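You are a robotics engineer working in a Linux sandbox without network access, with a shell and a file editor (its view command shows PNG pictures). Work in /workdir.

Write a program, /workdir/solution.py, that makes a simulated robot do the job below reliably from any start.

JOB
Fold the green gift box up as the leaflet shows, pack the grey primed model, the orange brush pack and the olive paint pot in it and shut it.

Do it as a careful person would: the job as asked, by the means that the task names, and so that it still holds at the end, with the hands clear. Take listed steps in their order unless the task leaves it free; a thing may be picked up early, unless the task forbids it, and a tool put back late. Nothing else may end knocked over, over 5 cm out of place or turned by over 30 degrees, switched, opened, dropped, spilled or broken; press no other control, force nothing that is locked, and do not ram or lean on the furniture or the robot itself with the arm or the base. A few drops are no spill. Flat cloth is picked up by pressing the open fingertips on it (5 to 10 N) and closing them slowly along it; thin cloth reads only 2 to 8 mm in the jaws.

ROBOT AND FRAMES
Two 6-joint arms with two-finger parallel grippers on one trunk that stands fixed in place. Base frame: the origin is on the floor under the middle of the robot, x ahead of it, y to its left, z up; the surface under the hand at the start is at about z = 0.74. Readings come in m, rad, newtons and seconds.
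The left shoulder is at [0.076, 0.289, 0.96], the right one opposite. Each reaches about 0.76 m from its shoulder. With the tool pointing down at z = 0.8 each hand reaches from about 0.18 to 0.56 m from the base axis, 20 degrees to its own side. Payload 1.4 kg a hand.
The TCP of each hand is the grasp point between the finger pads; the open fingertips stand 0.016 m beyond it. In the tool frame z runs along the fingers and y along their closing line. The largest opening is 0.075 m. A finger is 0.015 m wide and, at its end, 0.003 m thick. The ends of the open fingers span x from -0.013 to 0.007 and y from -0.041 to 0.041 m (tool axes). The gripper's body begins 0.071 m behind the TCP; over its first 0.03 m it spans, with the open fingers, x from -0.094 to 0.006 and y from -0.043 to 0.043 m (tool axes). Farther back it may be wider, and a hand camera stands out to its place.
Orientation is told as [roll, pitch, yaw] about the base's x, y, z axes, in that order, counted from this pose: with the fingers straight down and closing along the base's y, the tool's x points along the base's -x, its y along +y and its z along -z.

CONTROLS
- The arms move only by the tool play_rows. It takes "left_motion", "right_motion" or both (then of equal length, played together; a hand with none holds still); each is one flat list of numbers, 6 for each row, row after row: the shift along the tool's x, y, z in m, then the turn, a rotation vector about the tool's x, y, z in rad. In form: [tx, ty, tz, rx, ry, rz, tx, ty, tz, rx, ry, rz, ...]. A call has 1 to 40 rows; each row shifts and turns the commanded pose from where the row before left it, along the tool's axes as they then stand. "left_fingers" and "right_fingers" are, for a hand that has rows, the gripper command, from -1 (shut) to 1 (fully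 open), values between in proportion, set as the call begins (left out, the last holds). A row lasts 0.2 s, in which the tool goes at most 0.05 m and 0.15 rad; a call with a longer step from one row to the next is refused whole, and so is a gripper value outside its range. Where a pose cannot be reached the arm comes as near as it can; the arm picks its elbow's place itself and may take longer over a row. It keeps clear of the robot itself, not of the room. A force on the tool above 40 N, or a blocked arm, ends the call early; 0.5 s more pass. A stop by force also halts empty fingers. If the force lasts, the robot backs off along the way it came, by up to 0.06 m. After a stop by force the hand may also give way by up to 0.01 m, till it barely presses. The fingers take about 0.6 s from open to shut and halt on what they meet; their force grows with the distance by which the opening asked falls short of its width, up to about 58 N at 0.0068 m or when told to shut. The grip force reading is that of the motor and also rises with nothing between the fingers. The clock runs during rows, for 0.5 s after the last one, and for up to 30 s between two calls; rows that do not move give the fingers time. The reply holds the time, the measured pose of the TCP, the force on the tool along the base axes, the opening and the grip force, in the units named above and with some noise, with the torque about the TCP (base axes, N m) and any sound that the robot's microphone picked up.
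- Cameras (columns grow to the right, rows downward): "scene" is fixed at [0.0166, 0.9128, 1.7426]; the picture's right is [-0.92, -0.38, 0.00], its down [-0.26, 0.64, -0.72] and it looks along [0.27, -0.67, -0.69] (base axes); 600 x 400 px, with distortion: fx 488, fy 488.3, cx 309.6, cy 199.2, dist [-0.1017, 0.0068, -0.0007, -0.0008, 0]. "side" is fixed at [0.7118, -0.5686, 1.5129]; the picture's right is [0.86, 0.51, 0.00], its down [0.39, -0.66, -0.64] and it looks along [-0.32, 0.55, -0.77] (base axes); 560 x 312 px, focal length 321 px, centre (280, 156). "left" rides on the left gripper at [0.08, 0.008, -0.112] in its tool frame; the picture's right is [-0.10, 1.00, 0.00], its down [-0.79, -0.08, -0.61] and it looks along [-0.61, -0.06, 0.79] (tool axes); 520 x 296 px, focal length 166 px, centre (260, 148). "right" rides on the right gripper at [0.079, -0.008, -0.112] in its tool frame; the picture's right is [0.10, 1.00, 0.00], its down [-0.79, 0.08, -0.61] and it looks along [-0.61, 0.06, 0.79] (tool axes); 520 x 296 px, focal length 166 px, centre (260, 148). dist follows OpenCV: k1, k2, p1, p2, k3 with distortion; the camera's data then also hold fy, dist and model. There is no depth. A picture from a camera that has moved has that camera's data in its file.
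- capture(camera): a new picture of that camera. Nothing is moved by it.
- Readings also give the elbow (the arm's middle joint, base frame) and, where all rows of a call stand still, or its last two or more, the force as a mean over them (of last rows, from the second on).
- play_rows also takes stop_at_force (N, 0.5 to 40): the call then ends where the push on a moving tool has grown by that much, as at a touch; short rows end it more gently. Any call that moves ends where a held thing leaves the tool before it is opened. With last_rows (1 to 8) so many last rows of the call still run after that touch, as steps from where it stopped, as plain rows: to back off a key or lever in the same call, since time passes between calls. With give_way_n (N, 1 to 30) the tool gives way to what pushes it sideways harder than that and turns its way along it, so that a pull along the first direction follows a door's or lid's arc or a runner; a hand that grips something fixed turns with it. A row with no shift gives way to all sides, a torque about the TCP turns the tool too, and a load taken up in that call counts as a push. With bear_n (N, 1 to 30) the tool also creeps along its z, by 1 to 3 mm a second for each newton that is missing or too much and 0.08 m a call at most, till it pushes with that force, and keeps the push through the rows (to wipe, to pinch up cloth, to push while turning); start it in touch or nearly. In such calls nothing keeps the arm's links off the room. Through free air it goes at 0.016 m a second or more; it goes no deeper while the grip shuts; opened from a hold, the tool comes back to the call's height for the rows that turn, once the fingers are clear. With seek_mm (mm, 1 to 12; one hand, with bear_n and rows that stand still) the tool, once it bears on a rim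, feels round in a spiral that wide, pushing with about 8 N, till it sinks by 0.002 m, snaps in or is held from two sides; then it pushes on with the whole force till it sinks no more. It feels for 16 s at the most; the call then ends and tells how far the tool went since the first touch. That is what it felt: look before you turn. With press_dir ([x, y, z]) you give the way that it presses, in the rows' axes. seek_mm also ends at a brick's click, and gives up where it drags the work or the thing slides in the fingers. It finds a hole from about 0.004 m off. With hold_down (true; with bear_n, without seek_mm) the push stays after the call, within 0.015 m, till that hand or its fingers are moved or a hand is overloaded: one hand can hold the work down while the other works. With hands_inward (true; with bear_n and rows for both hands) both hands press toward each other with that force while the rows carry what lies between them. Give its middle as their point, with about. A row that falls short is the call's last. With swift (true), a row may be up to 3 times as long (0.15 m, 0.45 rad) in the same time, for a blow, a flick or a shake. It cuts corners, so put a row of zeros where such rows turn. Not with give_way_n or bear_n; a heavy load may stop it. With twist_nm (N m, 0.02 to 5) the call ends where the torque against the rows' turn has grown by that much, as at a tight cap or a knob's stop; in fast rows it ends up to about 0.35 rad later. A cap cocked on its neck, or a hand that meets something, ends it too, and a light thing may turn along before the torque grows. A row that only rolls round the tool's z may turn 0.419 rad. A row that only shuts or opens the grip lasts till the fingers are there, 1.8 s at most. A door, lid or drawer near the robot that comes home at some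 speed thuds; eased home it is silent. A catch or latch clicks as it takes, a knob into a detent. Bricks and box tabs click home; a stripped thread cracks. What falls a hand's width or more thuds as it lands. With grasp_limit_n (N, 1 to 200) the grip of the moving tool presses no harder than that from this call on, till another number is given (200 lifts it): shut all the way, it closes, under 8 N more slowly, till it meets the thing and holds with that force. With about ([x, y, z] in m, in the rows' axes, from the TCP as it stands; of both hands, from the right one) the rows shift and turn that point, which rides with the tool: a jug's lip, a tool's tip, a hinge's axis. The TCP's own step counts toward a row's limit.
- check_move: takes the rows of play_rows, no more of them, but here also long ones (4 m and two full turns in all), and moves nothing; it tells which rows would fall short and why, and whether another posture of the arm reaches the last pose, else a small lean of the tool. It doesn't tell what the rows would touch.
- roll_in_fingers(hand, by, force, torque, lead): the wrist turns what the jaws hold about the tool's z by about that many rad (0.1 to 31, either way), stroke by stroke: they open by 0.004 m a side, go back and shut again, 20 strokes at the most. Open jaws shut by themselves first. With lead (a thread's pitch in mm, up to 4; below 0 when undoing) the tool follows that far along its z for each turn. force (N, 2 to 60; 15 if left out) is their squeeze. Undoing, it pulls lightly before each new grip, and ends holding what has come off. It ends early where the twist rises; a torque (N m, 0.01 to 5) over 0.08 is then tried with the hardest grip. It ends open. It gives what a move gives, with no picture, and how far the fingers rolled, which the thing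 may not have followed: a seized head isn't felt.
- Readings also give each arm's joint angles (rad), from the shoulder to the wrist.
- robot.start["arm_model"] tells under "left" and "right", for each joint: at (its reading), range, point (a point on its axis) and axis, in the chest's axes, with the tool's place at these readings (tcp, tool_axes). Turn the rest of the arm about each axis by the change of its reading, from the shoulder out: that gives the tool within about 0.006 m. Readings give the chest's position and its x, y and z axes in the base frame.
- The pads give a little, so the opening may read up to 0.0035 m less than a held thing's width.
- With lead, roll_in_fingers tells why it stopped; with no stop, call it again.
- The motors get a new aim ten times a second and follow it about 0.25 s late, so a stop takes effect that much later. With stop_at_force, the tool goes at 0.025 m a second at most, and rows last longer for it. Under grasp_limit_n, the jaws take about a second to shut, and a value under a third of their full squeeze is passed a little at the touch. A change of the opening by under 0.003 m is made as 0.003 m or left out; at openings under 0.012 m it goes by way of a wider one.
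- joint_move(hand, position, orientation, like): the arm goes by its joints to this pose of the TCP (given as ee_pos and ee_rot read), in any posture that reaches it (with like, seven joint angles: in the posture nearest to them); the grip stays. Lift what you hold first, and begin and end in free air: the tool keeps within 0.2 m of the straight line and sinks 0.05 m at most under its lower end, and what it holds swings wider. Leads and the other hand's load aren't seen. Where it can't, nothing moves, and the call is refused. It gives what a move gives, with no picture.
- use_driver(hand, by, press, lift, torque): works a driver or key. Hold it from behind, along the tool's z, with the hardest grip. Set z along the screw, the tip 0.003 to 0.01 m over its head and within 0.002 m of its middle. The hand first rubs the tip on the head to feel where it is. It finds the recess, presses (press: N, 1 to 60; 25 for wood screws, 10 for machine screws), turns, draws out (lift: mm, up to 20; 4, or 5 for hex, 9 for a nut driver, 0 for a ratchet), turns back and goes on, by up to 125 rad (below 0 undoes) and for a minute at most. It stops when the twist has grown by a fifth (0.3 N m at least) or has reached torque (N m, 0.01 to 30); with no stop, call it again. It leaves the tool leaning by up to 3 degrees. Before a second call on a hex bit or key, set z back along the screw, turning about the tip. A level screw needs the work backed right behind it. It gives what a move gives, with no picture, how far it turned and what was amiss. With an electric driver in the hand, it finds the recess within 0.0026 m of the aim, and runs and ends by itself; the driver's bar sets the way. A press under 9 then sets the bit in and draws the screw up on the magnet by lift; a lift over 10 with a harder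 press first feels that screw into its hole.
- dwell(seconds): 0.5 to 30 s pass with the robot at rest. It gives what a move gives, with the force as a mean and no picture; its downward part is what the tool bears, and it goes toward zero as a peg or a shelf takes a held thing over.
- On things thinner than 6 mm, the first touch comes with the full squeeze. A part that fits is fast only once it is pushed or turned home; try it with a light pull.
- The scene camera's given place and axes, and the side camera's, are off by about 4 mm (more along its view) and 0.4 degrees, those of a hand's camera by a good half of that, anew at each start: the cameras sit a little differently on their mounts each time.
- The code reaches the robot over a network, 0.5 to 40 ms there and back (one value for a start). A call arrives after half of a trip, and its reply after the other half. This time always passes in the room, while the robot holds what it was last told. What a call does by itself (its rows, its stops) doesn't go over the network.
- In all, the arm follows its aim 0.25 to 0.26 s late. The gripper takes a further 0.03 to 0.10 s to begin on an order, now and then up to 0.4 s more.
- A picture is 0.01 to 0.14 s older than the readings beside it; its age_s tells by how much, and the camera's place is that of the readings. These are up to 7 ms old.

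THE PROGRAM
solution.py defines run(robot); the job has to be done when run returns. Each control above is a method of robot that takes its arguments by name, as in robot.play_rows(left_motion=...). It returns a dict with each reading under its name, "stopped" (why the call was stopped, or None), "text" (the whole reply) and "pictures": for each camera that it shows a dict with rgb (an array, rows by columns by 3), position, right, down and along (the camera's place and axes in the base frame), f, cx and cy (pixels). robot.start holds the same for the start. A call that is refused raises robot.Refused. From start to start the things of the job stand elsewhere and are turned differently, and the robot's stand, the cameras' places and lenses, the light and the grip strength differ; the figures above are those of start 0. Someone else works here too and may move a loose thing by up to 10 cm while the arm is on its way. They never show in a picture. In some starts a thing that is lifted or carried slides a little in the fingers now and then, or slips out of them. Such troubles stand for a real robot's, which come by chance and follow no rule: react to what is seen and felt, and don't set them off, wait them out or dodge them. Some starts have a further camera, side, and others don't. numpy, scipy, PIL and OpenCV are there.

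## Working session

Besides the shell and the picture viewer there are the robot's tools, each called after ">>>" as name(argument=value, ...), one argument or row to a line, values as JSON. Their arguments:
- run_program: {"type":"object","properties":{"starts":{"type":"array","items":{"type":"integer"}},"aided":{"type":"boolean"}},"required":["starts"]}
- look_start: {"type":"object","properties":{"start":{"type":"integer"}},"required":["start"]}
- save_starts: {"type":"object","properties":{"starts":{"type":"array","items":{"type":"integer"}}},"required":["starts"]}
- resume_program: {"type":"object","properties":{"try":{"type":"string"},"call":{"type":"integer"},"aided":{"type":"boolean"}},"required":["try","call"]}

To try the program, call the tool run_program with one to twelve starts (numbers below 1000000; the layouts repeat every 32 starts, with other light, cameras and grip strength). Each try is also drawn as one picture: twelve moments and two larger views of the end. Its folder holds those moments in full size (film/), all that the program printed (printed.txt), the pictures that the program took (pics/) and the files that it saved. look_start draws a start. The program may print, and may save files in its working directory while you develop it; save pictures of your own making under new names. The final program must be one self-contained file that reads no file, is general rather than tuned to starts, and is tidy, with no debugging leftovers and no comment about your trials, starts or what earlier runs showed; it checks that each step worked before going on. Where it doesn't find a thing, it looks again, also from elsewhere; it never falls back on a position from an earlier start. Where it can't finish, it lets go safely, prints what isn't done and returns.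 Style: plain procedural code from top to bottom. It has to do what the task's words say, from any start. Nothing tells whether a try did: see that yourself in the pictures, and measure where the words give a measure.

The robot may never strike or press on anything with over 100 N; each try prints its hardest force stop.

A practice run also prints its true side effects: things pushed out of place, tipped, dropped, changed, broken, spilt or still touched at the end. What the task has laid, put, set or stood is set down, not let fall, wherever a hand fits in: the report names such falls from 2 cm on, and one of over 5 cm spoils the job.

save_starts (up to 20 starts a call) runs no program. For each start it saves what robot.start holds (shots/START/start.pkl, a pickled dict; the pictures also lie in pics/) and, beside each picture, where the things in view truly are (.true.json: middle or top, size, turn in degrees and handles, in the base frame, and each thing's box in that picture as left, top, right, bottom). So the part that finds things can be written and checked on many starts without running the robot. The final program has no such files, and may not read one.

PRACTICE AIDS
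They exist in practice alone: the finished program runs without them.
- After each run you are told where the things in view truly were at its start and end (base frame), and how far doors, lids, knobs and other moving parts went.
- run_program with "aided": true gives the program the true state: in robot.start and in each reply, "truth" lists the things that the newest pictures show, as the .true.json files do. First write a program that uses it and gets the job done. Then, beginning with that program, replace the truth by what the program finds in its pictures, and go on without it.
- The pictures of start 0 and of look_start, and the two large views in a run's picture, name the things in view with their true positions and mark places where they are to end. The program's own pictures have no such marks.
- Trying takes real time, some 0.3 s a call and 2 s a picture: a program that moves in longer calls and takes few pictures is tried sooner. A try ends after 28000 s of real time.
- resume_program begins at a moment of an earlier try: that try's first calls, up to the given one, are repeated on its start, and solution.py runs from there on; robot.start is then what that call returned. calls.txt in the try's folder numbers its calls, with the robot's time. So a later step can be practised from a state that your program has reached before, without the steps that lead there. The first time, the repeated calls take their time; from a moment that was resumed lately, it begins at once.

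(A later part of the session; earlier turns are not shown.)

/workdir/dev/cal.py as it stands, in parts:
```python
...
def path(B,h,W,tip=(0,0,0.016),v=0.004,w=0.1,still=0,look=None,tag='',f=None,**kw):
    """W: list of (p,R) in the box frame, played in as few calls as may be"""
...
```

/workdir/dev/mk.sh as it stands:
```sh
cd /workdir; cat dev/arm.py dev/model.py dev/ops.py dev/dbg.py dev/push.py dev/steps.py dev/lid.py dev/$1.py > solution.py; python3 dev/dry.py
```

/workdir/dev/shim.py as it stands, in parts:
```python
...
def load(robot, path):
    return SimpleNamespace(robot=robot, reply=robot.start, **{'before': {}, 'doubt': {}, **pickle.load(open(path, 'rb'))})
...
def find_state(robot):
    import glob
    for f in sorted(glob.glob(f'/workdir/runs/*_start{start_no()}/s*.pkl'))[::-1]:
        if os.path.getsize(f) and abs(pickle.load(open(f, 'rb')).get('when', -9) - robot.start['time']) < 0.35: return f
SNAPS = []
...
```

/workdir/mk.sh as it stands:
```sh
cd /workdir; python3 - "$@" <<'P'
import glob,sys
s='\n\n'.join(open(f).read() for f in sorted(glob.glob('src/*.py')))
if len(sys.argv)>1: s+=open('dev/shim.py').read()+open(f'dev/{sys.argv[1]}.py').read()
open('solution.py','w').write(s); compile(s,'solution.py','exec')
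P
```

>>> resume_program(
  try="123_start83",
  call=860,
  aided=true,
)

```text
start 83: the program crashed; ended at 1782 s after 0 calls; force stops 1, the hardest at 40 N; side effects: none; picture: runs/124_start83/film.png
truly, at the start (base frame, m): green gift box middle [0.56, 0.18, 0.741], turned 29.0 degrees; grey primed model middle [0.653, -0.089, 0.757], turned 10.0 degrees; green gift box inside top [0.559, 0.181, 0.743], turned 29.0 degrees; orange brush pack middle [0.493, -0.15, 0.75], turned -174.0 degrees; olive paint pot middle [0.44, -0.091, 0.756], turned 146.0 degrees; green gift box left back ear middle [0.41, 0.212, 0.741], turned to 0.0 degrees (shut 90.0, open 0.0); green gift box left side middle [0.458, 0.124, 0.741], turned to 0.0 degrees (shut 90.0, open 0.0); green gift box left lid wing middle [0.371, 0.304, 0.741], turned to 0.0 degrees (shut 90.0, open 0.0); green gift box back wall middle [0.511, 0.268, 0.741], turned to -0.0 degrees (shut 90.0, open 0.0); green gift box left front ear middle [0.508, 0.034, 0.741], turned to -0.0 degrees (shut 90.0, open 0.0); green gift box lid middle [0.465, 0.353, 0.741], turned to -0.0 degrees (shut 90.0, open 0.0); blue box lid middle [0.586, -0.495, 0.757], turned -90.0 degrees; green gift box front wall middle [0.609, 0.091, 0.741], turned to -0.0 degrees (shut 90.0, open 0.0); green gift box wall top middle [0.622, 0.066, 0.741], turned to -0.0 degrees (shut 90.0, open 0.0); green gift box lid flap middle [0.421, 0.433, 0.741], turned to 0.0 degrees (shut 90.0, open 0.0); green gift box inner wall middle [0.636, 0.042, 0.741], turned to -0.0 degrees (shut 90.0, open 0.0)
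truly, at the end (base frame, m): green gift box middle [0.46, 0.068, 0.741], turned -10.0 degrees; grey primed model middle [0.481, 0.095, 0.76], turned -100.0 degrees; green gift box inside top [0.46, 0.07, 0.743], turned -10.0 degrees; orange brush pack middle [0.44, 0.043, 0.753], turned 169.0 degrees; olive paint pot middle [0.51, 0.034, 0.759], turned -165.0 degrees; green gift box wall top middle [0.447, -0.004, 0.791], turned to 89.2 degrees (shut 90.0, open 0.0); green gift box left lid wing middle [0.408, 0.27, 0.795], turned to 88.7 degrees (shut 90.0, open 0.0); green gift box left front ear middle [0.386, 0.007, 0.765], turned to 89.6 degrees (shut 90.0, open 0.0); green gift box front wall middle [0.446, -0.007, 0.766], turned to 89.4 degrees (shut 90.0, open 0.0); green gift box inner wall middle [0.447, 0.0, 0.766], turned to 90.0 degrees (shut 90.0, open 0.0); green gift box lid flap middle [0.508, 0.329, 0.817], turned to 59.6 degrees (shut 90.0, open 0.0); green gift box left side middle [0.371, 0.085, 0.766], turned to 91.5 degrees (shut 90.0, open 0.0); green gift box right front ear middle [0.508, -0.015, 0.766], turned to 89.6 degrees (shut 90.0, open 0.0); green gift box lid middle [0.495, 0.257, 0.777], turned to -0.8 degrees (shut 90.0, open 0.0); green gift box right side middle [0.55, 0.052, 0.766], turned to 89.2 degrees (shut 90.0, open 0.0); green gift box left back ear middle [0.411, 0.152, 0.765], turned to 88.3 degrees (shut 90.0, open 0.0)
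truly, parts that move: green gift box left back ear turns from 90 (shut) to 0 (open) degrees: 0 at the start, -58.6 to 148.3 on the way, 88.3 at the end; green gift box left side turns from 90 (shut) to 0 (open) degrees: 0 at the start, 0 to 156.6 on the way, 91.5 at the end; green gift box left lid wing turns from 90 (shut) to 0 (open) degrees: 0 at the start, 0 to 148.4 on the way, 88.7 at the end; green gift box back wall turns from 90 (shut) to 0 (open) degrees: -0 at the start, -3.8 to 37 on the way, 17.4 at the end; green gift box left front ear turns from 90 (shut) to 0 (open) degrees: -0 at the start, -58.2 to 130.4 on the way, 89.6 at the end; green gift box lid turns from 90 (shut) to 0 (open) degrees: -0 at the start, -1.4 to 10.1 on the way, -0.8 at the end; green gift box front wall turns from 90 (shut) to 0 (open) degrees: -0 at the start, -3 to 90.5 on the way, 89.4 at the end; green gift box wall top turns from 90 (shut) to 0 (open) degrees: -0 at the start, -1.7 to 90.1 on the way, 89.2 at the end
Traceback (most recent call last):
  File "solution.py", line 2154, in run
    go(robot, 10, 10)
    ~~^^^^^^^^^^^^^^^
  File "solution.py", line 2125, in go
    robot = Spy(robot); S = load(robot, state or find_state(robot)) if first else begin(robot); t = time.time()
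                            ~~~~^^^^^^^^^^^^^^^^^^^^^^^^^^^^^^^^^^^
  File "solution.py", line 2061, in load
    return SimpleNamespace(robot=robot, reply=robot.start, **{'before': {}, 'doubt': {}, **pickle.load(open(path, 'rb'))})
                                                                                                       ~~~~^^^^^^^^^^^^
TypeError: expected str, bytes or os.PathLike object, not NoneType
```

```bash
cd /workdir; python3 - <<'E'
import pickle
for f in ('stage10','s0860'):
    print(f, pickle.load(open(f'runs/123_start83/{f}.pkl','rb'))['when'])
E
sed -n 855,864p runs/123_start83/calls.txt | cut -c1-120; grep -n '## 10' -A12 runs/123_start83/log.txt | cut -c1-200; ls runs/124_start83; tail -3 runs/124_start83/calls.txt | cut -c1-120
```

```text
stage10 1782.1
s0860 1782.1
855 1775.0 s capture
856 1776.6 s play_rows
857 1776.7 s capture
858 1780.4 s play_rows
859 1782.1 s play_rows
860 1782.2 s capture
861 1787.3 s play_rows
862 1787.3 s capture
863 1788.5 s play_rows
864 1789.3 s play_rows
215:1782s ## 10 shut_box call 860 real 1942
216-1782s shut
217-1782s   best_place 0.74 [0.455 0.    0.297]
218-1782s move_box [0.455 0.    0.297]
219-1787s   glance 124/151 [-1.  -1.4  0.3]
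220-1803s   look box 0.455 0.002 18 off [-3.1 -8.  -1.4] NB=89 FB=90 FW=82(89) BW=20 LID=-5(-1) NW=90 FWi=89 FL=63(60) wt88
221-1803s   prepare l2:0.80 r7:0.80
222-  >> play_rows 1860.1 stopped in row 4 (left hand): the force on the tool passed its limit at 40 N (the readings are from after the stop); the commanded pose is now the measured one
223-1860s !! Miss stopped in row 4 (left hand): the force on the tool passed its limit at 40 N (the readings are from after the stop); the commanded pose is now the measured one ['shut:1928', 'steer:8
224-1860s let_go
225-1898s   look box 0.475 -0.070 22 off [ -3.8 -12.2  -1.3] NB=88 FB=89 FW=89 BW=44 LID=17 NW=82 FWi=88 FL=76 wt88
226-1898s shut
227-1921s   prepare l3:0.80 r9:0.76
calls.txt
film
film.png
log.txt
pics
printed.txt
readings.txt
solution.py
858 1779.9 s play_rows
859 1781.5 s play_rows
860 1781.5 s capture
```

```bash
cd /workdir; sed -i "s/robot.start\['time'\]) < 0.35/robot.start['time']) < 1.5/" dev/shim.py; ./mk.sh r5
```

```text
(no output)
```

>>> resume_program(
  try="123_start83",
  call=860,
  aided=true,
)

```text
start 83: the program ran to its end; ended at 1839 s after 33 calls; force stops 0; side effects: gift lid is still touched; gift flap is still touched; picture: runs/125_start83/film.png
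truly, at the start (base frame, m): green gift box middle [0.56, 0.18, 0.741], turned 29.0 degrees; grey primed model middle [0.653, -0.089, 0.757], turned 10.0 degrees; green gift box inside top [0.559, 0.181, 0.743], turned 29.0 degrees; orange brush pack middle [0.493, -0.15, 0.75], turned -174.0 degrees; olive paint pot middle [0.44, -0.091, 0.756], turned 146.0 degrees; green gift box left back ear middle [0.41, 0.212, 0.741], turned to 0.0 degrees (shut 90.0, open 0.0); green gift box left side middle [0.458, 0.124, 0.741], turned to 0.0 degrees (shut 90.0, open 0.0); green gift box left lid wing middle [0.371, 0.304, 0.741], turned to 0.0 degrees (shut 90.0, open 0.0); green gift box back wall middle [0.511, 0.268, 0.741], turned to -0.0 degrees (shut 90.0, open 0.0); green gift box left front ear middle [0.508, 0.034, 0.741], turned to -0.0 degrees (shut 90.0, open 0.0); green gift box lid middle [0.465, 0.353, 0.741], turned to -0.0 degrees (shut 90.0, open 0.0); blue box lid middle [0.586, -0.495, 0.757], turned -90.0 degrees; green gift box front wall middle [0.609, 0.091, 0.741], turned to -0.0 degrees (shut 90.0, open 0.0); green gift box wall top middle [0.622, 0.066, 0.741], turned to -0.0 degrees (shut 90.0, open 0.0); green gift box lid flap middle [0.421, 0.433, 0.741], turned to 0.0 degrees (shut 90.0, open 0.0); green gift box inner wall middle [0.636, 0.042, 0.741], turned to -0.0 degrees (shut 90.0, open 0.0)
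truly, at the end (base frame, m): green gift box middle [0.463, -0.004, 0.741], turned 20.0 degrees; grey primed model middle [0.468, 0.03, 0.76], turned -69.0 degrees; green gift box inside top [0.463, -0.002, 0.743], turned 20.0 degrees; orange brush pack middle [0.459, -0.035, 0.753], turned -161.0 degrees; olive paint pot middle [0.523, -0.008, 0.759], turned -134.0 degrees; green gift box lid flap middle [0.473, -0.03, 0.884], turned to 103.5 degrees (shut 90.0, open 0.0); green gift box lid middle [0.453, 0.024, 0.845], turned to 39.7 degrees (shut 90.0, open 0.0); green gift box back wall middle [0.437, 0.068, 0.766], turned to 90.5 degrees (shut 90.0, open 0.0); green gift box right back ear middle [0.498, 0.087, 0.766], turned to 90.0 degrees (shut 90.0, open 0.0); green gift box left back ear middle [0.379, 0.043, 0.765], turned to 90.0 degrees (shut 90.0, open 0.0); green gift box right lid wing middle [0.54, 0.039, 0.836], turned to 89.2 degrees (shut 90.0, open 0.0); green gift box left lid wing middle [0.376, -0.021, 0.836], turned to 86.4 degrees (shut 90.0, open 0.0); green gift box wall top middle [0.489, -0.073, 0.791], turned to 88.0 degrees (shut 90.0, open 0.0); green gift box inner wall middle [0.487, -0.069, 0.767], turned to 91.2 degrees (shut 90.0, open 0.0); green gift box right side middle [0.549, 0.028, 0.766], turned to 89.2 degrees (shut 90.0, open 0.0); green gift box front wall middle [0.49, -0.076, 0.766], turned to 89.4 degrees (shut 90.0, open 0.0)
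truly, parts that move: green gift box left back ear turns from 90 (shut) to 0 (open) degrees: 0 at the start, 0 to 90.1 on the way, 90 at the end; green gift box left side turns from 90 (shut) to 0 (open) degrees: 0 at the start, 0 to 91.5 on the way, 91.5 at the end; green gift box left lid wing turns from 90 (shut) to 0 (open) degrees: 0 at the start, 0 to 88.7 on the way, 86.4 at the end; green gift box back wall turns from 90 (shut) to 0 (open) degrees: -0 at the start, -0 to 90.5 on the way, 90.5 at the end; green gift box left front ear turns from 90 (shut) to 0 (open) degrees: -0 at the start, -0 to -0 on the way, -0 at the end; green gift box lid turns from 90 (shut) to 0 (open) degrees: -0 at the start, -0.9 to 40.9 on the way, 39.7 at the end; green gift box front wall turns from 90 (shut) to 0 (open) degrees: -0 at the start, -0 to 89.6 on the way, 89.4 at the end; green gift box wall top turns from 90 (shut) to 0 (open) degrees: -0 at the start, -0 to 89.3 on the way, 88 at the end
gave up shut_box miss box 0.454 0.002 17 off [-8.9  6.4 -2.8] NB=89 FB=90 FW=82(89) BW=54(90) LID=54(40) NW=90(86) FWi=88 FL=64(104) wt88
```

```bash
cd /workdir; cut -c1-220 runs/125_start83/log.txt
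```

```text
1782s ## 10 shut_box call 0 real 0
1782s shut
1782s   best_place 0.74 [0.455 0.    0.297]
1782s move_box [0.455 0.    0.297]
1785s   glance 117/141 [-0.4 -0.6  0.4]
1800s   look box 0.454 0.002 17 off [-2.9 -8.6 -0.8] NB=89 FB=90 FW=82(89) BW=20 LID=-5(-1) NW=90 FWi=88 FL=64(60) wt88
1800s   prepare l2:0.80 r7:0.80
1824s w7 box 0.457 0.011 0.741 18 BW90 LID40 FL60 NW89 FWi89 NB90 FB90 l [  3  23 116] f[ 0.4 -2.3 -4.8] r [ -2 -71  52] f[  1.3   2.3 -18.2]
1830s w10 box 0.462 -0.002 0.741 20 BW90 LID40 FL60 NW88 FWi89 NB90 FB90 l [ 2 46 77] f[ 0.4 -2.3 -4.6] r [  -2 -116  143] f[ 0.6 -0.7  0.9]
1836s s10 box 0.463 -0.003 0.741 20 BW90 LID41 FL64 NW87 FWi89 NB90 FB90 l [ 3 47 74] f[-0.3 -1.5 -4.1] r [  8 -49 144] f[ 1.4 -0.7 -6.5]
  >> play_rows 1838.9 stopped in row 6 (right hand): the held thing left the tool; the commanded pose is now the measured one
1839s !! Miss stopped in row 6 (right hand): the held thing left the tool; the commanded pose is now the measured one ['shut:1928', 'steer:2147', 'steer:853', 'play:2138']
```

```bash
cd /workdir; cat tmp/lib.py | head -60; python3 - <<'E'
import glob,pickle,re,os
for d in sorted(glob.glob('runs/12[23]_start*')+glob.glob('runs/11[01]_start*')):
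    if not os.path.exists(d+'/stage10.pkl'): continue
    t=pickle.load(open(d+'/stage10.pkl','rb'))
    best=None
    for f in sorted(glob.glob(d+'/views/*.pkl'))[::-1]:
        v=pickle.load(open(f,'rb'))
        if v['reply']['time']<=t['when']+0.5: best=v; break
    T=best['truth']
    n=open(d+'/log.txt').read().split('## 10')[1].count('s shut\n')
    print(d[5:], *[f"{k}={T[k]['now']:.1f}" for k in ('left side','left lid wing','right side','right lid wing') if k in T], 'est', round(t['folds']['near wing']), round(t['folds']['far wing']),'shuts',n)
E
```

```text
import glob,pickle,sys,time,os
exec('\n\n'.join(open(f).read() for f in sorted(glob.glob('/workdir/src/*.py'))))
np.set_printoptions(precision=3,suppress=True,linewidth=200)
from PIL import Image
def rundir(n): return sorted(glob.glob(f'/workdir/runs/{n:03d}*' if isinstance(n,int) else f'/workdir/runs/{n}*'))[0]
def recs(n): return [pickle.load(open(f,'rb')) for f in sorted(glob.glob(rundir(n)+'/views/*.pkl'))]
def state_of(r):
    S=SimpleNamespace(before=r.get('before',{}),doubt={},white=dict(r['white']),offset=dict(r['offset']),mount=dict(r['mount']),given_mount=r['given'],box=r['box'],folds=dict(r['folds']),creased=set(r['creased']),command=r['command'],reply=r['reply'],items={},packed={})
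    return S
def view_of(S,r):
    S.command=r['command']; S.robot=SimpleNamespace(capture=lambda camera:r['shot']); return take_view(S,r['hand'])
def sheet(ims,cols,name='/workdir/tmp/a.png',scale=1):
    h,w=ims[0].shape[:2]; o=np.zeros((h*((len(ims)-1)//cols+1),w*cols,3),np.uint8)
    for k,im in enumerate(ims):
        im=np.clip(im,0,255); o[k//cols*h:k//cols*h+h,k%cols*w:k%cols*w+w]=im if im.ndim==3 else im[...,None]
    if scale!=1: o=cv2.resize(o,None,fx=scale,fy=scale,interpolation=cv2.INTER_AREA if scale<1 else cv2.INTER_CUBIC)
    Image.fromarray(o).save(name)
def true_box(r):
    t=r['truth']['box']; return np.r_[t['centre'][:2],np.radians(t['yaw'])]
def draw(view,box,folds,reach=3):
    im=np.clip(view.rgb,0,255).astype(np.uint8).copy(); im=cv2.resize(im,None,fx=2,fy=2,interpolation=cv2.INTER_CUBIC)
    e=expected_edges(view,frames(box,folds)); o=edge_offsets(view,e,reach)
    for uv,d in zip(e.uv,o): cv2.circle(im,tuple(np.int32((uv*2+0.5)*16)),16,(255,0,0) if np.isnan(d) else (255,255,0) if abs(d)>1 else (0,0,255),-1,shift=4)
    return im
def surveyed(n):
    R=recs(n)[:12]; S=state_of(R[0]); S.white={}
    V=[view_of(S,r) for r in R]
    box=search_box(V[:2]+V[3::5],S.folds,np.array([0.47,0.17,0]),(0.2,0.3,np.pi),0.025)
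    seen=[s for s in (sight_blank(S,v,box) for v in V) if s]
    for s in seen: s.box=box
    calibrate(S,[seen])
    for v in V: place_camera(S,v)
    S.truth=R[-1]['truth']
    return S,V
TN={'model':'grey primed model','brush pack':'orange brush pack','paint pot':'olive paint pot'}
def gauge(S,tb,t):
    """true item -> calibrated frame via the box"""
    a=S.box[2]-tb[2]; return np.r_[S.box[:2]+turn(2,a)[:2,:2]@(np.array(t['centre'][:2])-tb[:2]),np.radians(t['yaw'])+a]
def item_error(S,tb,truth,n,pose):
    t=gauge(S,tb,truth[TN[n]]); t[2]-=np.pi/2*(n=='model'); d=(pose[:2]-t[:2])@turn(2,t[2] if n!='paint pot' else 0)[:2,:2]*1e3
    a=np.degrees(wrap(pose[2]-t[2])); return d.round().astype(int),round(a if n=='model' else (a+90)%180-90) if n!='paint pot' else 0
import json
EDGE={**{s:0.2 for s in (11,16)},**{s:0.235 for s in (2,6,7,9,14,21,22,23,24,26,28,30,31)},**{s:0.285 for s in (0,1,4,5,10,12,13,27,29)},**{s:0.34 for s in (3,8,15,17,18,19,20,25)}}
def layout(s):
    T={}
    for f in glob.glob(f'/workdir/shots/{s}/pics/*.true.json'):
        d=json.load(open(f)); T.update({t['name']:t for t in (d if isinstance(d,list) else d['things'])})
    st=pickle.load(open(f'/workdir/shots/{s}/start.pkl','rb')); S=begin(SimpleNamespace(start=st)); S.edge=EDGE[s]; S.tall=np.ones_like(S.low)
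    P=lambda t:np.r_[t['centre'][:2],np.radians(t['yaw'])]
    S.box=P(T['green gift box'])
    for n,t in TN.items():
        p=P(T[t])
        if n=='model': p[2]-=np.pi/2; p[:2]-=0.016*np.array([np.cos(p[2]),np.sin(p[2])])
        S.items[n]=p
    S.T=T
    return S
SHORT={'near side':'NS','far side':'FS','near front ear':'NF','far front ear':'FF','near back ear':'NB','far back ear':'FB','front wall':'FW','wall top':'WT','inner wall':'IW','back wall':'BW','lid':'LID','near wing':'NW','far wing':'FWi','flap':'FL'}
def tname(n): return n.replace('near','left').replace('far','right').replace('wing','lid wing').replace('flap','lid flap')
def true_folds(r): return {'roll':0,**{n:r['truth'].get(tname(n),{}).get('now',r['folds'][n]) for n in HINGES}}
def looks(n):
110_start0 left side=91.5 left lid wing=89.5 right side=89.3 right lid wing=90.1 est 90 91 shuts 1
110_start2 left side=89.9 left lid wing=89.5 right side=88.8 right lid wing=90.5 est 90 92 shuts 1
110_start6 left side=91.0 left lid wing=89.1 right side=89.7 right lid wing=89.6 est 90 90 shuts 1
111_start10 left side=91.5 left lid wing=89.6 right side=88.8 right lid wing=90.0 est 90 93 shuts 1
111_start12 left side=91.5 left lid wing=89.7 right side=89.6 right lid wing=88.8 est 91 89 shuts 1
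111_start13 left side=91.5 left lid wing=89.6 right side=89.2 right lid wing=90.2 est 90 91 shuts 1
111_start17 left side=90.9 left lid wing=89.3 right side=89.9 right lid wing=88.8 est 90 90 shuts 1
111_start19 left side=91.5 left lid wing=89.3 right side=89.8 right lid wing=88.8 est 90 89 shuts 1
122_start29 left side=91.5 left lid wing=89.4 right side=89.6 right lid wing=89.6 est 90 89 shuts 2
122_start36 left side=90.4 left lid wing=89.5 right side=89.6 right lid wing=90.0 est 90 89 shuts 2
122_start40 left side=91.5 left lid wing=89.5 right side=89.6 right lid wing=89.3 est 90 88 shuts 1
122_start41 left side=91.5 left lid wing=89.2 right side=90.0 right lid wing=88.9 est 90 90 shuts 1
122_start43 left side=89.6 left lid wing=89.5 right side=89.6 right lid wing=89.4 est 90 8 shuts 1
122_start46 left side=91.5 left lid wing=89.5 right side=89.5 right lid wing=90.0 est 91 91 shuts 2
122_start47 left side=91.5 left lid wing=88.9 right side=89.9 right lid wing=88.7 est 89 88 shuts 1
122_start48 left side=90.3 left lid wing=89.7 right side=89.6 right lid wing=89.0 est 90 9 shuts 1
122_start50 left side=91.4 left lid wing=89.5 right side=89.7 right lid wing=89.8 est 89 89 shuts 1
122_start53 left side=91.2 left lid wing=89.1 right side=89.7 right lid wing=89.6 est 90 89 shuts 1
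123_start37 left side=89.9 left lid wing=89.7 right side=89.9 right lid wing=88.8 est 91 92 shuts 1
123_start39 left side=89.6 left lid wing=89.7 right side=89.6 right lid wing=90.3 est 90 91 shuts 2
123_start52 left side=89.9 left lid wing=89.1 right side=89.9 right lid wing=89.7 est 90 90 shuts 1
123_start64 left side=89.6 left lid wing=89.5 right side=89.5 right lid wing=88.9 est 90 90 shuts 3
123_start66 left side=89.8 left lid wing=89.5 right side=89.7 right lid wing=90.2 est 91 92 shuts 1
123_start70 left side=89.8 left lid wing=89.2 right side=89.3 right lid wing=89.2 est 91 90 shuts 1
123_start74 left side=90.7 left lid wing=89.4 right side=89.7 right lid wing=88.4 est 91 89 shuts 1
123_start76 left side=89.9 left lid wing=90.0 right side=89.8 right lid wing=89.0 est 91 90 shuts 1
123_start77 left side=89.6 left lid wing=89.3 right side=89.5 right lid wing=90.3 est 91 91 shuts 1
123_start81 left side=91.1 left lid wing=89.4 right side=89.7 right lid wing=89.8 est 90 91 shuts 1
123_start83 left side=91.5 left lid wing=88.7 right side=89.2 right lid wing=89.2 est 89 86 shuts 6
123_start88 left side=89.6 left lid wing=89.4 right side=89.5 right lid wing=89.6 est 90 91 shuts 1
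```

```bash
cd /workdir; cat src/a_arm.py; sed -n 1,119p src/f_jobs.py
```

```text
"""Folds the green gift box as its leaflet shows, packs the model, the brush pack and the paint pot, and shuts it."""
from types import SimpleNamespace

import cv2
import numpy as np
from scipy import ndimage
from scipy.optimize import least_squares
from scipy.spatial.transform import Rotation

TABLE = 0.74
UP = np.array([0.0, 0.0, 1.0])
DOWNWARD = np.diag([-1.0, 1, -1])
SIDE = {'left': 1.0, 'right': -1.0}
OTHER = {'left': 'right', 'right': 'left'}
NOTHING = np.zeros((0, 4))


class Miss(Exception):
    """An attempt went wrong; the step may be tried again."""


class GiveUp(Exception):
    """The job cannot be finished."""


# ---------------------------------------------------------------- geometry

def turn(axis, angle):
    angle = np.asarray(angle, float)
    M = np.zeros(angle.shape + (3, 3))
    i, j = (axis + 1) % 3, (axis + 2) % 3
    M[..., axis, axis] = 1
    M[..., i, i] = M[..., j, j] = np.cos(angle)
    M[..., j, i] = np.sin(angle)
    M[..., i, j] = -np.sin(angle)
    return M


def apply(M, v):
    return (M @ np.asarray(v, float)[..., None])[..., 0]


def inverse(M):
    return np.swapaxes(M, -1, -2)


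def length(v):
    return np.linalg.norm(v, axis=-1)


def wrap(angle):
    return (angle + np.pi) % (2 * np.pi) - np.pi


def cos(degrees):
    return np.cos(np.radians(degrees))


def sin(degrees):
    return np.sin(np.radians(degrees))


def grid(*lists):
    return [g.ravel() for g in np.meshgrid(*lists, indexing='ij')]


def lying(pose):
    """The axes and the origin of something that lies on the table at (x, y, yaw)."""
    pose = np.asarray(pose, float)
    return turn(2, pose[..., 2]), pose * [1, 1, 0] + TABLE * UP


def carried(points, pose):
    M, origin = lying(pose)
    return np.asarray(points) @ inverse(M) + origin[..., None, :]


def spheres(points, radius):
    return np.c_[points, np.full(len(points), radius)]


def gap(a, b):
    """Least distance from each set of spheres in a to all spheres in b."""
    a, b = np.float32(a), np.float32(b).reshape(-1, 4)
    square = (a[..., :3] ** 2).sum(-1)[..., None] + (b[:, :3] ** 2).sum(-1) - 2 * a[..., :3] @ b[:, :3].T
    return ((np.sqrt(np.maximum(square, 0)) - b[:, 3]).min(-1, initial=1) - a[..., 3]).min(-1)


# ---------------------------------------------------------------- the arms

LOW = np.array([-2.5, -1.536, -1.536, -1.536, -1.536, -2.059])
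HIGH = np.array([2.5, 2.059, 1.483, 1.536, 1.536, 2.059])
STIFFNESS = np.array([80.0, 80, 80, 10, 10, 10])
FRICTION = np.array([0.6, 0.8, 0.8, 0.08, 0.08, 0.08])
FLEX = np.array([0, 0.0008, 0.0012, 0.010, 0.008, 0])
LINK_WEIGHTS = np.array([1.47, 0.98, 0.47, 0.4, 0.5]) * 9.81
WRIST_TO_TCP = np.array([0.1663, 0, -0.044])
WRIST_TO_TOOL = np.array([[0, 0, 1.0], [0, 1, 0], [-1, 0, 0]])
TIP = np.array([-0.0015, 0, 0.016])
# Spheres in the tool frame (mm): x, y, z, radius, and 0 for one sphere, 1 for one on each jaw, 2 for a fixed pair.
HAND_BALLS = np.array([(2, 0, 12, 8, 1), (4, 6, -14, 9, 1), (6, 20, -58, 9, 1), (-35, 12, -25, 12, 1), (-78, 22, -56, 11, 1),
                       (-19, 40, -88, 10, 2), (-80, 31, -85, 14, 2), (-44, 0, -115, 28, 0), (-43, 0, -156, 33, 0),
                       (8, 0, -133, 10, 0), (42, 0, -124, 10, 0), (90, 0, -123, 15, 0)])
FINGER_BALLS, ARM_BALLS = 8, 7


def shoulder(hand):
    return np.array([0.06, 0.3 * SIDE[hand], 0.96])


def chain(hand, q):
    """TCP position and axes, and each joint's place and axis, for any array of joint angles."""
    R1 = turn(2, q[..., 0])
    R2 = R1 @ turn(1, q[..., 1])
    R3 = R2 @ turn(1, q[..., 2])
    R4 = R3 @ turn(1, q[..., 3])
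    R5 = R4 @ turn(2, q[..., 4])
    R6 = R5 @ turn(0, q[..., 5])
    p2 = shoulder(hand) + R1 @ [0.02, 0, 0]
    p3 = p2 + R2 @ [0, 0, 0.264]
    p4 = p3 + R3 @ [0.245, 0, 0.06]
    p5 = p4 + R4 @ [0.074, 0, 0]
    places = np.stack([shoulder(hand) + 0 * p2, p2, p3, p4, p5, p5], -2)
    axes = np.stack([R1[..., 2], R1[..., 1], R1[..., 1], R1[..., 1], R4[..., 2], R6[..., 0]], -2)
    return p5 + R6 @ WRIST_TO_TCP, R6 @ WRIST_TO_TOOL, places, axes, (R3, R4, R5)


def forward(hand, q):
    return chain(hand, q)[:2]


def backward(hand, p, R):
    """Joint angles for a pose of the TCP."""
    R6 = R @ WRIST_TO_TOOL.T
    w = p - R6 @ WRIST_TO_TCP - shoulder(hand)
    q1 = np.arctan2(w[..., 1], w[..., 0])
    M = turn(2, -q1) @ R6
    q5 = np.arcsin(np.clip(M[..., 1, 0], -1, 1))
    pitch = np.arctan2(-M[..., 2, 0], M[..., 0, 0])
    N = inverse(turn(1, pitch) @ turn(2, q5)) @ M
    x = np.hypot(w[..., 0], w[..., 1]) - 0.02 - 0.074 * np.cos(pitch)
    z = w[..., 2] + 0.074 * np.sin(pitch)
    upper, fore = 0.264, np.hypot(0.245, 0.06)
    bend = np.arccos(np.clip((x * x + z * z - upper ** 2 - fore ** 2) / (2 * upper * fore), -1, 1))
    q2 = np.arctan2(x, z) - np.arctan2(fore * np.sin(bend), upper + fore * np.cos(bend))
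    q3 = bend - np.arctan2(0.245, 0.06)
    return np.stack([q1, q2, q3, pitch - q2 - q3, q5, np.arctan2(N[..., 2, 1], N[..., 1, 1])], -1)


def joint_room(q):
    """Distance (rad) to the nearest joint limit or to the stretched elbow."""
    return np.minimum(np.minimum(q - LOW, HIGH - q).min(-1), 0.5 * (q[..., 2] + 1.1))


def sag(R, places, axes):
    """Angles by which the joints give under the arm's own weight, unseen by the motors."""
    centres = np.concatenate([(places[..., 1:4, :] + places[..., 2:5, :]) / 2,
                              places[..., 4:5, :] + R[..., None, :, 2] * np.array([[0.02], [0.085]])], -2)
    borne = np.triu(np.ones((6, 5)), -1) * LINK_WEIGHTS
    lever = borne @ centres - borne.sum(1)[:, None] * places
    return FLEX * (lever[..., 0] * axes[..., 1] - lever[..., 1] * axes[..., 0])


def aim(S, hand, point, R, tip, force):
    """Joint readings that put the tool's point tip at point, and the command that makes it push with force there."""
    q = backward(hand, point - apply(R, tip), R)
    _, R, places, axes, _ = chain(hand, q)
    torque = apply(np.cross(axes, point[..., None, :] - places), force)
    rest = q - S.offset[hand] - sag(R, places, axes) + FLEX * torque
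    return rest, rest + torque / STIFFNESS


def read_pose(S, hand):
    roll, pitch, yaw = S.reply[hand + '_ee_rot']
    return np.array(S.reply[hand + '_ee_pos']), turn(2, yaw) @ turn(1, pitch) @ turn(0, roll) @ DOWNWARD


def read_joints(S, hand):
    return backward(hand, *read_pose(S, hand))


def bent_joints(S, hand, q):
    """The joint readings q with what weight and load add to them, but without the joints' own offsets."""
    return q + sag(*chain(hand, q)[1:4]) - FLEX * STIFFNESS * (S.command[hand] - q)


def felt(S, hand, tip=TIP):
    """Where the tool's point tip is, and the force it pushes with, from how far the joints lag."""
    p, R, places, axes, _ = chain(hand, bent_joints(S, hand, read_joints(S, hand)) + S.offset[hand])
    levers = np.cross(axes, p + R @ tip - places) / FRICTION[:, None]
    return p + R @ tip, np.linalg.lstsq(levers, STIFFNESS * (S.command[hand] - read_joints(S, hand)) / FRICTION, rcond=None)[0]


def width(S, hand):
    return S.reply[hand + '_gripper_width']


def balls(hand, q, opening):
    """The hand and the forearm as spheres: rows of x, y, z, radius."""
    p, R, P, _, (R3, R4, R5) = chain(hand, q)
    groups = [(p, R, [(x, s * (y + 500 * opening * (kind == 1)), z, r) for x, y, z, r, kind in HAND_BALLS for s in (1, -1)[:1 + (kind > 0)]]),
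              (P[..., 4, :], R5, [(0, 0, -5, 30), (0, 0, 68, 36)]), (P[..., 3, :], R4, [(15, 0, 5, 50)]),
              (P[..., 2, :], R3, [(220, 0, 60, 44), (160, 0, 57, 38), (100, 0, 50, 40), (40, 0, 50, 60)])]
    centres = np.concatenate([origin[..., None, :] + np.array(rows)[:, :3] / 1000 @ inverse(M) for origin, M, rows in groups], -2)
    radii = np.array([row[3] / 1000 for _, _, rows in groups for row in rows])
    return np.concatenate([centres, np.broadcast_to(radii[:, None], centres.shape[:-1] + (1,))], -1)


def plate_gap(points):
    """Distance to the plate that carries the two shoulders."""
    d = np.maximum([-0.3, -0.433, 0.797] - points, points - [0.163, 0.433, 0.87])
    return length(np.maximum(d, 0)) + np.minimum(d.max(-1), 0)


def body_gap(hand, a):
    return np.minimum((plate_gap(a[..., :3]) - a[..., 3]).min(-1), gap(a[..., :-3, :], [0.07, 0.3 * SIDE[hand], 0.93, 0.07]))


def finger_gap(q, opening):
    """How far points, given in the tool frame, are outside the fingers."""
    x, y, z = q[..., 0], np.abs(q[..., 1]) - opening / 2, q[..., 2]
    return np.max([z - 0.016, x + 0.07 * z - 0.0071, (z - x - 0.025) / 1.414, (y + 0.36 * z - 0.0088) / 1.063, -y - (opening == 0), -z - 0.071], 0)


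def palm_gap(q):
    """How far points, given in the tool frame, are outside the gripper's body and its camera."""
    body = (np.abs(q - np.float32([-0.044, 0, -0.086])) - np.float32([0.05, 0.043, 0.015])).max(-1)
    return np.min([body] + [length(q - np.float32([x, y, z]) / 1000) - r / 1000 for x, y, z, r, kind in HAND_BALLS if not kind], 0)


SIDES = ('far side', 'near side')
EARS = ('far front ear', 'near front ear', 'far back ear', 'near back ear')
FRONT = ('front wall', 'wall top', 'inner wall', *EARS[:2])


def sweep_job(S):
    def edge(roll, push, lift, out=48):
        return step(out, -1.4, -10 - roll / 2, (-push, lift), 22, folds={'roll': roll, 'near side': roll})
    steps = [step(60, 40, -10, finger=22), step(60, 7, -10, finger=22), step(60, -1.4, -10, (0, -3), 22), step(48, -1.4, -10, (-7, -2), 22)]
    steps += [edge(roll, 7, 1.4 * min(1, roll / 12)) for roll in (1, 6, 12, 20, 30, 40, 48, 56)]
    steps += [edge(45, 7, 0.3), edge(35, 5, 0.3), edge(26, 4, 0.3), edge(24, 0, 0, 73)]
    tipped = [{**S.folds, 'roll': roll, 'near side': roll} for roll in (20, 40, 58)]
    work = crease_ways(S, 'far side', steps, (0, -20, 20, -40, 40), range(-24, 25, 12), 0.044, ['left'])
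    aid = hold_ways(S, [(-104.4, y) for y in (0, -30, 30)], (3.5, 0, -17), states=tipped)
    return job([work], [aid], in_line=(1, 0.021), then=[far_side_job(S, ['left'])])


def fold_steps(name, radius, first):
    up = [polar(angle, radius, push=(0, -3 - 2 * (angle > 100)), folds={name: angle}) for angle in (first, 72, 90, 108, 125)]
    down = [polar(angle, radius, push=(0, -2), folds={name: angle}) for angle in (108, 90, 72)]
    return up + down + [polar(72, radius, back=55, folds={name: 70})]


def far_side_job(S, hands=SIDE):
    steps = [step(62, 45, -35, finger=27), step(62, 5, -35, finger=27), step(34, 1.5, -35, (-1, -1.5), 27)] + fold_steps('far side', 21, 55)
    return job([crease_ways(S, 'far side', steps, (0, -20, 20, -40, 40), opening=0.055, hands=hands)])


def near_side_job(S):
    work = []
    for tilt in (-40, -34, -28):
        steps = [step(62, 40, tilt, finger=21), step(62, 7, tilt, finger=21), step(62, -1.4, tilt, (0, -3), 21), step(30, -1.4, tilt, (-3.5, -2), 21),
                 step(28, -1.4, tilt, (-2, -3), 5)] + fold_steps('near side', 30, 90 + tilt)
        work.append(crease_ways(S, 'near side', steps, (0, -25, 25, -50, 50), opening=0.036))
        work[-1].cost += (tilt + 40) / 30
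    return job(work, [hold_ways(S, [(x, y) for x in (0, -40, 40) for y in (-100, 100, -150, 160)], (-2, 0, -15))])


def press_job(S, name):
    def onto(angle, radius, *push):
        return polar(angle, radius, 0, push=push, finger=-3, folds={name: angle})
    force, height = min(14.5 + 2 * S.tries, 18), 31 if name == 'far side' else 26
    steps = [step(50, 74, finger=-3), step(45, height, finger=-3), onto(100, height + 4, -3, 0), onto(118, height + 6, -3.5, -2),
             onto(138, 36, -5, -9), onto(149, 36, -5, -force), onto(138, 35, -2, -5), onto(115, 34, -1, 0), step(20, 34, finger=-3),
             step(20, 74, finger=-3)]
    aid = hold_ways(S, [(x, y) for x in (0, -40, 40) for y in (-100, 100, -150, 160)], PANELS[name].axes @ [3.5, 0, -18])
    return job([crease_ways(S, name, steps, (0, -20, 20), range(-24, 25, 12), 0.0)], [aid])


def ear_job(S, name, top):
    now, side = S.folds[name], {PANELS[name].parent: 88}
    first, rest = max(now + 10, 10), 0.6 * top + 4
    def at(angle, radius=36, **more):
        return polar(angle, radius, folds={name: angle, **side}, **more)
    middle = (first + now) / 2
    steps = [polar(middle, 38, first - 90, back=back) for back in (50, 0)]
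    steps += [at(angle) for angle in np.linspace(first, top, 5)] + [at((top + rest) / 2), at(rest), at(rest, back=50)]
    work = crease_ways(S, name, steps, [0], [s * a for s in (1, -1) for a in (90, 78, 102, 66, 114)], 0.04, best_lean=90)
    aid = hold_ways(S, [(x, y) for x in (0, -60, 60) for y in (-40, 40, -150, 160)], (0, 0, -12))
    aid.cost += 4 * length(aid.spot / 1000 - PANELS[name].crease[:2])
    return job([keep_off_card(S, work, range(2, 7), [name])], [aid])


def front_job(S):
    def link(wall, inner, *push, roll=0):
        folds = {'front wall': wall, 'wall top': inner - wall, 'roll': roll}
        return step(49 * cos(wall) + 25 * cos(inner), 49 * sin(wall) + 25 * sin(inner), inner - 90, push or (0, 0), folds=folds)
    steps = [step(125, 69, -46, finger=28), step(115, 13, -46, finger=28), step(80, 13, -46, finger=28), step(78, 13, -46),
             link(25, 55, 0, 3), link(50, 70, -4, 3), link(75, 80, -5, 1), link(90, 88, -5, 0), link(80, 85), link(58, 78), link(58, 78)]
    steps[-1].back = 0.06
    work = crease_ways(S, 'front wall', steps, [-50], opening=0.05)
    steps = [step(4, 82, -3), polar(88, 33, -3), step(0, 76, -3), step(1, 47, -2, (0, -5)), step(1, 33, -2, (0, -9), along=4),
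             step(1, 33, -2, (0, -9), along=5), polar(90, 33, 2), step(0, 82)]
    aid = keep_off_card(S, crease_ways(S, 'near side', steps, (-22, -30, -14, 0), range(-36, 37, 6), 0.02), [1], ['near side'], 0.035, -0.002)
    return job([work], [aid], (slice(2, 9), slice(2, 6)))


def upright_job(S, name, angle):
    steps = [polar(90, 28, back=50), polar(90, 28), polar(angle, 28, folds={name: angle})]
    return job([keep_off_card(S, crease_ways(S, name, steps, (0, -20, 20)), [1], [name], 0.04)])


def rolled(S):
    """The angle between the front wall and the inner wall; it is seen far better than either of their two creases."""
    return S.folds['wall top'] + S.folds['inner wall']


def front_stands(S):
    return S.folds['front wall'] > 72


def roll_job(S):
    def upon(angle, radius, normal, toward):
        c, s = cos(angle), sin(angle)
        return step(-radius * s + 1.4 * c, 49 + radius * c + 1.4 * s, 0, (toward * s - normal * c, -normal * s - toward * c), -29)
    wall = np.clip(S.folds['front wall'], 30, 55)
    if rolled(S) < 60:
        opening, out, up = 0.055, 101 * cos(wall) + 20, 101 * sin(wall) - 12
        steps = [step(out, 119, finger=-29), step(out, up, finger=-29), step(40, 71, 0, (-1, 0), -29), upon(0, 36, 3, 0), upon(25, 32, 5, 1.5),
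                 upon(45, 24, 7, 3), upon(65, 18, 10, 3), upon(85, 17, 13, 2), upon(100, 17, 17, 0), step(-16, 43, 0, (2, -24), -29),
                 step(-16, 24, 0, (3, -8), -29)]
    else:
        opening = 0.033
        steps = [step(out, up, tilt, push, 18) for out, up, tilt, *push in (
            (100, 62, -62, 0, 0), (55, 25, -62, 0, 0), (28, 26, -62, 0, 0), (14, 29, -62, -3, 0), (3, 32, -55, -5, 0), (3, 35, -40, -5, 0),
            (3, 38, -25, -4, -2), (3, 38, -12, -3, -4), (3, 34, 0, -2, -6), (3, 27, 0, -1, -8), (3, 20, 0, 0, -8))]
    steps += [step(-3, 17, 0, (0, -4)), step(-3, 13, 0, (0, -14)), step(1, 22, -10, (0, 4)), step(-3, 32, 0, (0, 3)), step(-3, 13, 0, (0, -22)),
              step(-3, 13), step(-3, 75)]
    work = crease_ways(S, 'front wall', steps, (0, -12, 12), range(-24, 25, 12), opening)
    aid = hold_ways(S, [(x, y) for x in (0, -20, 20) for y in (13, 28, 43)], (0, -2, -18))
    return job([keep_off_card(S, work, [12], FRONT, 0.03)], [aid], in_line=(0, 0.021))


def tabs_job(S):
    steps = [step(-4, up, 0, (0, -force), across=0) for up, force in ((85, 0), (61, 0), (51, 13), (51, 25), (51, 0))]
    return job([crease_ways(S, 'front wall', steps, (0, -15, 15), [0], 0.0)])


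def wall_grip(S, steps, shifts=(0, -25, 25)):
```

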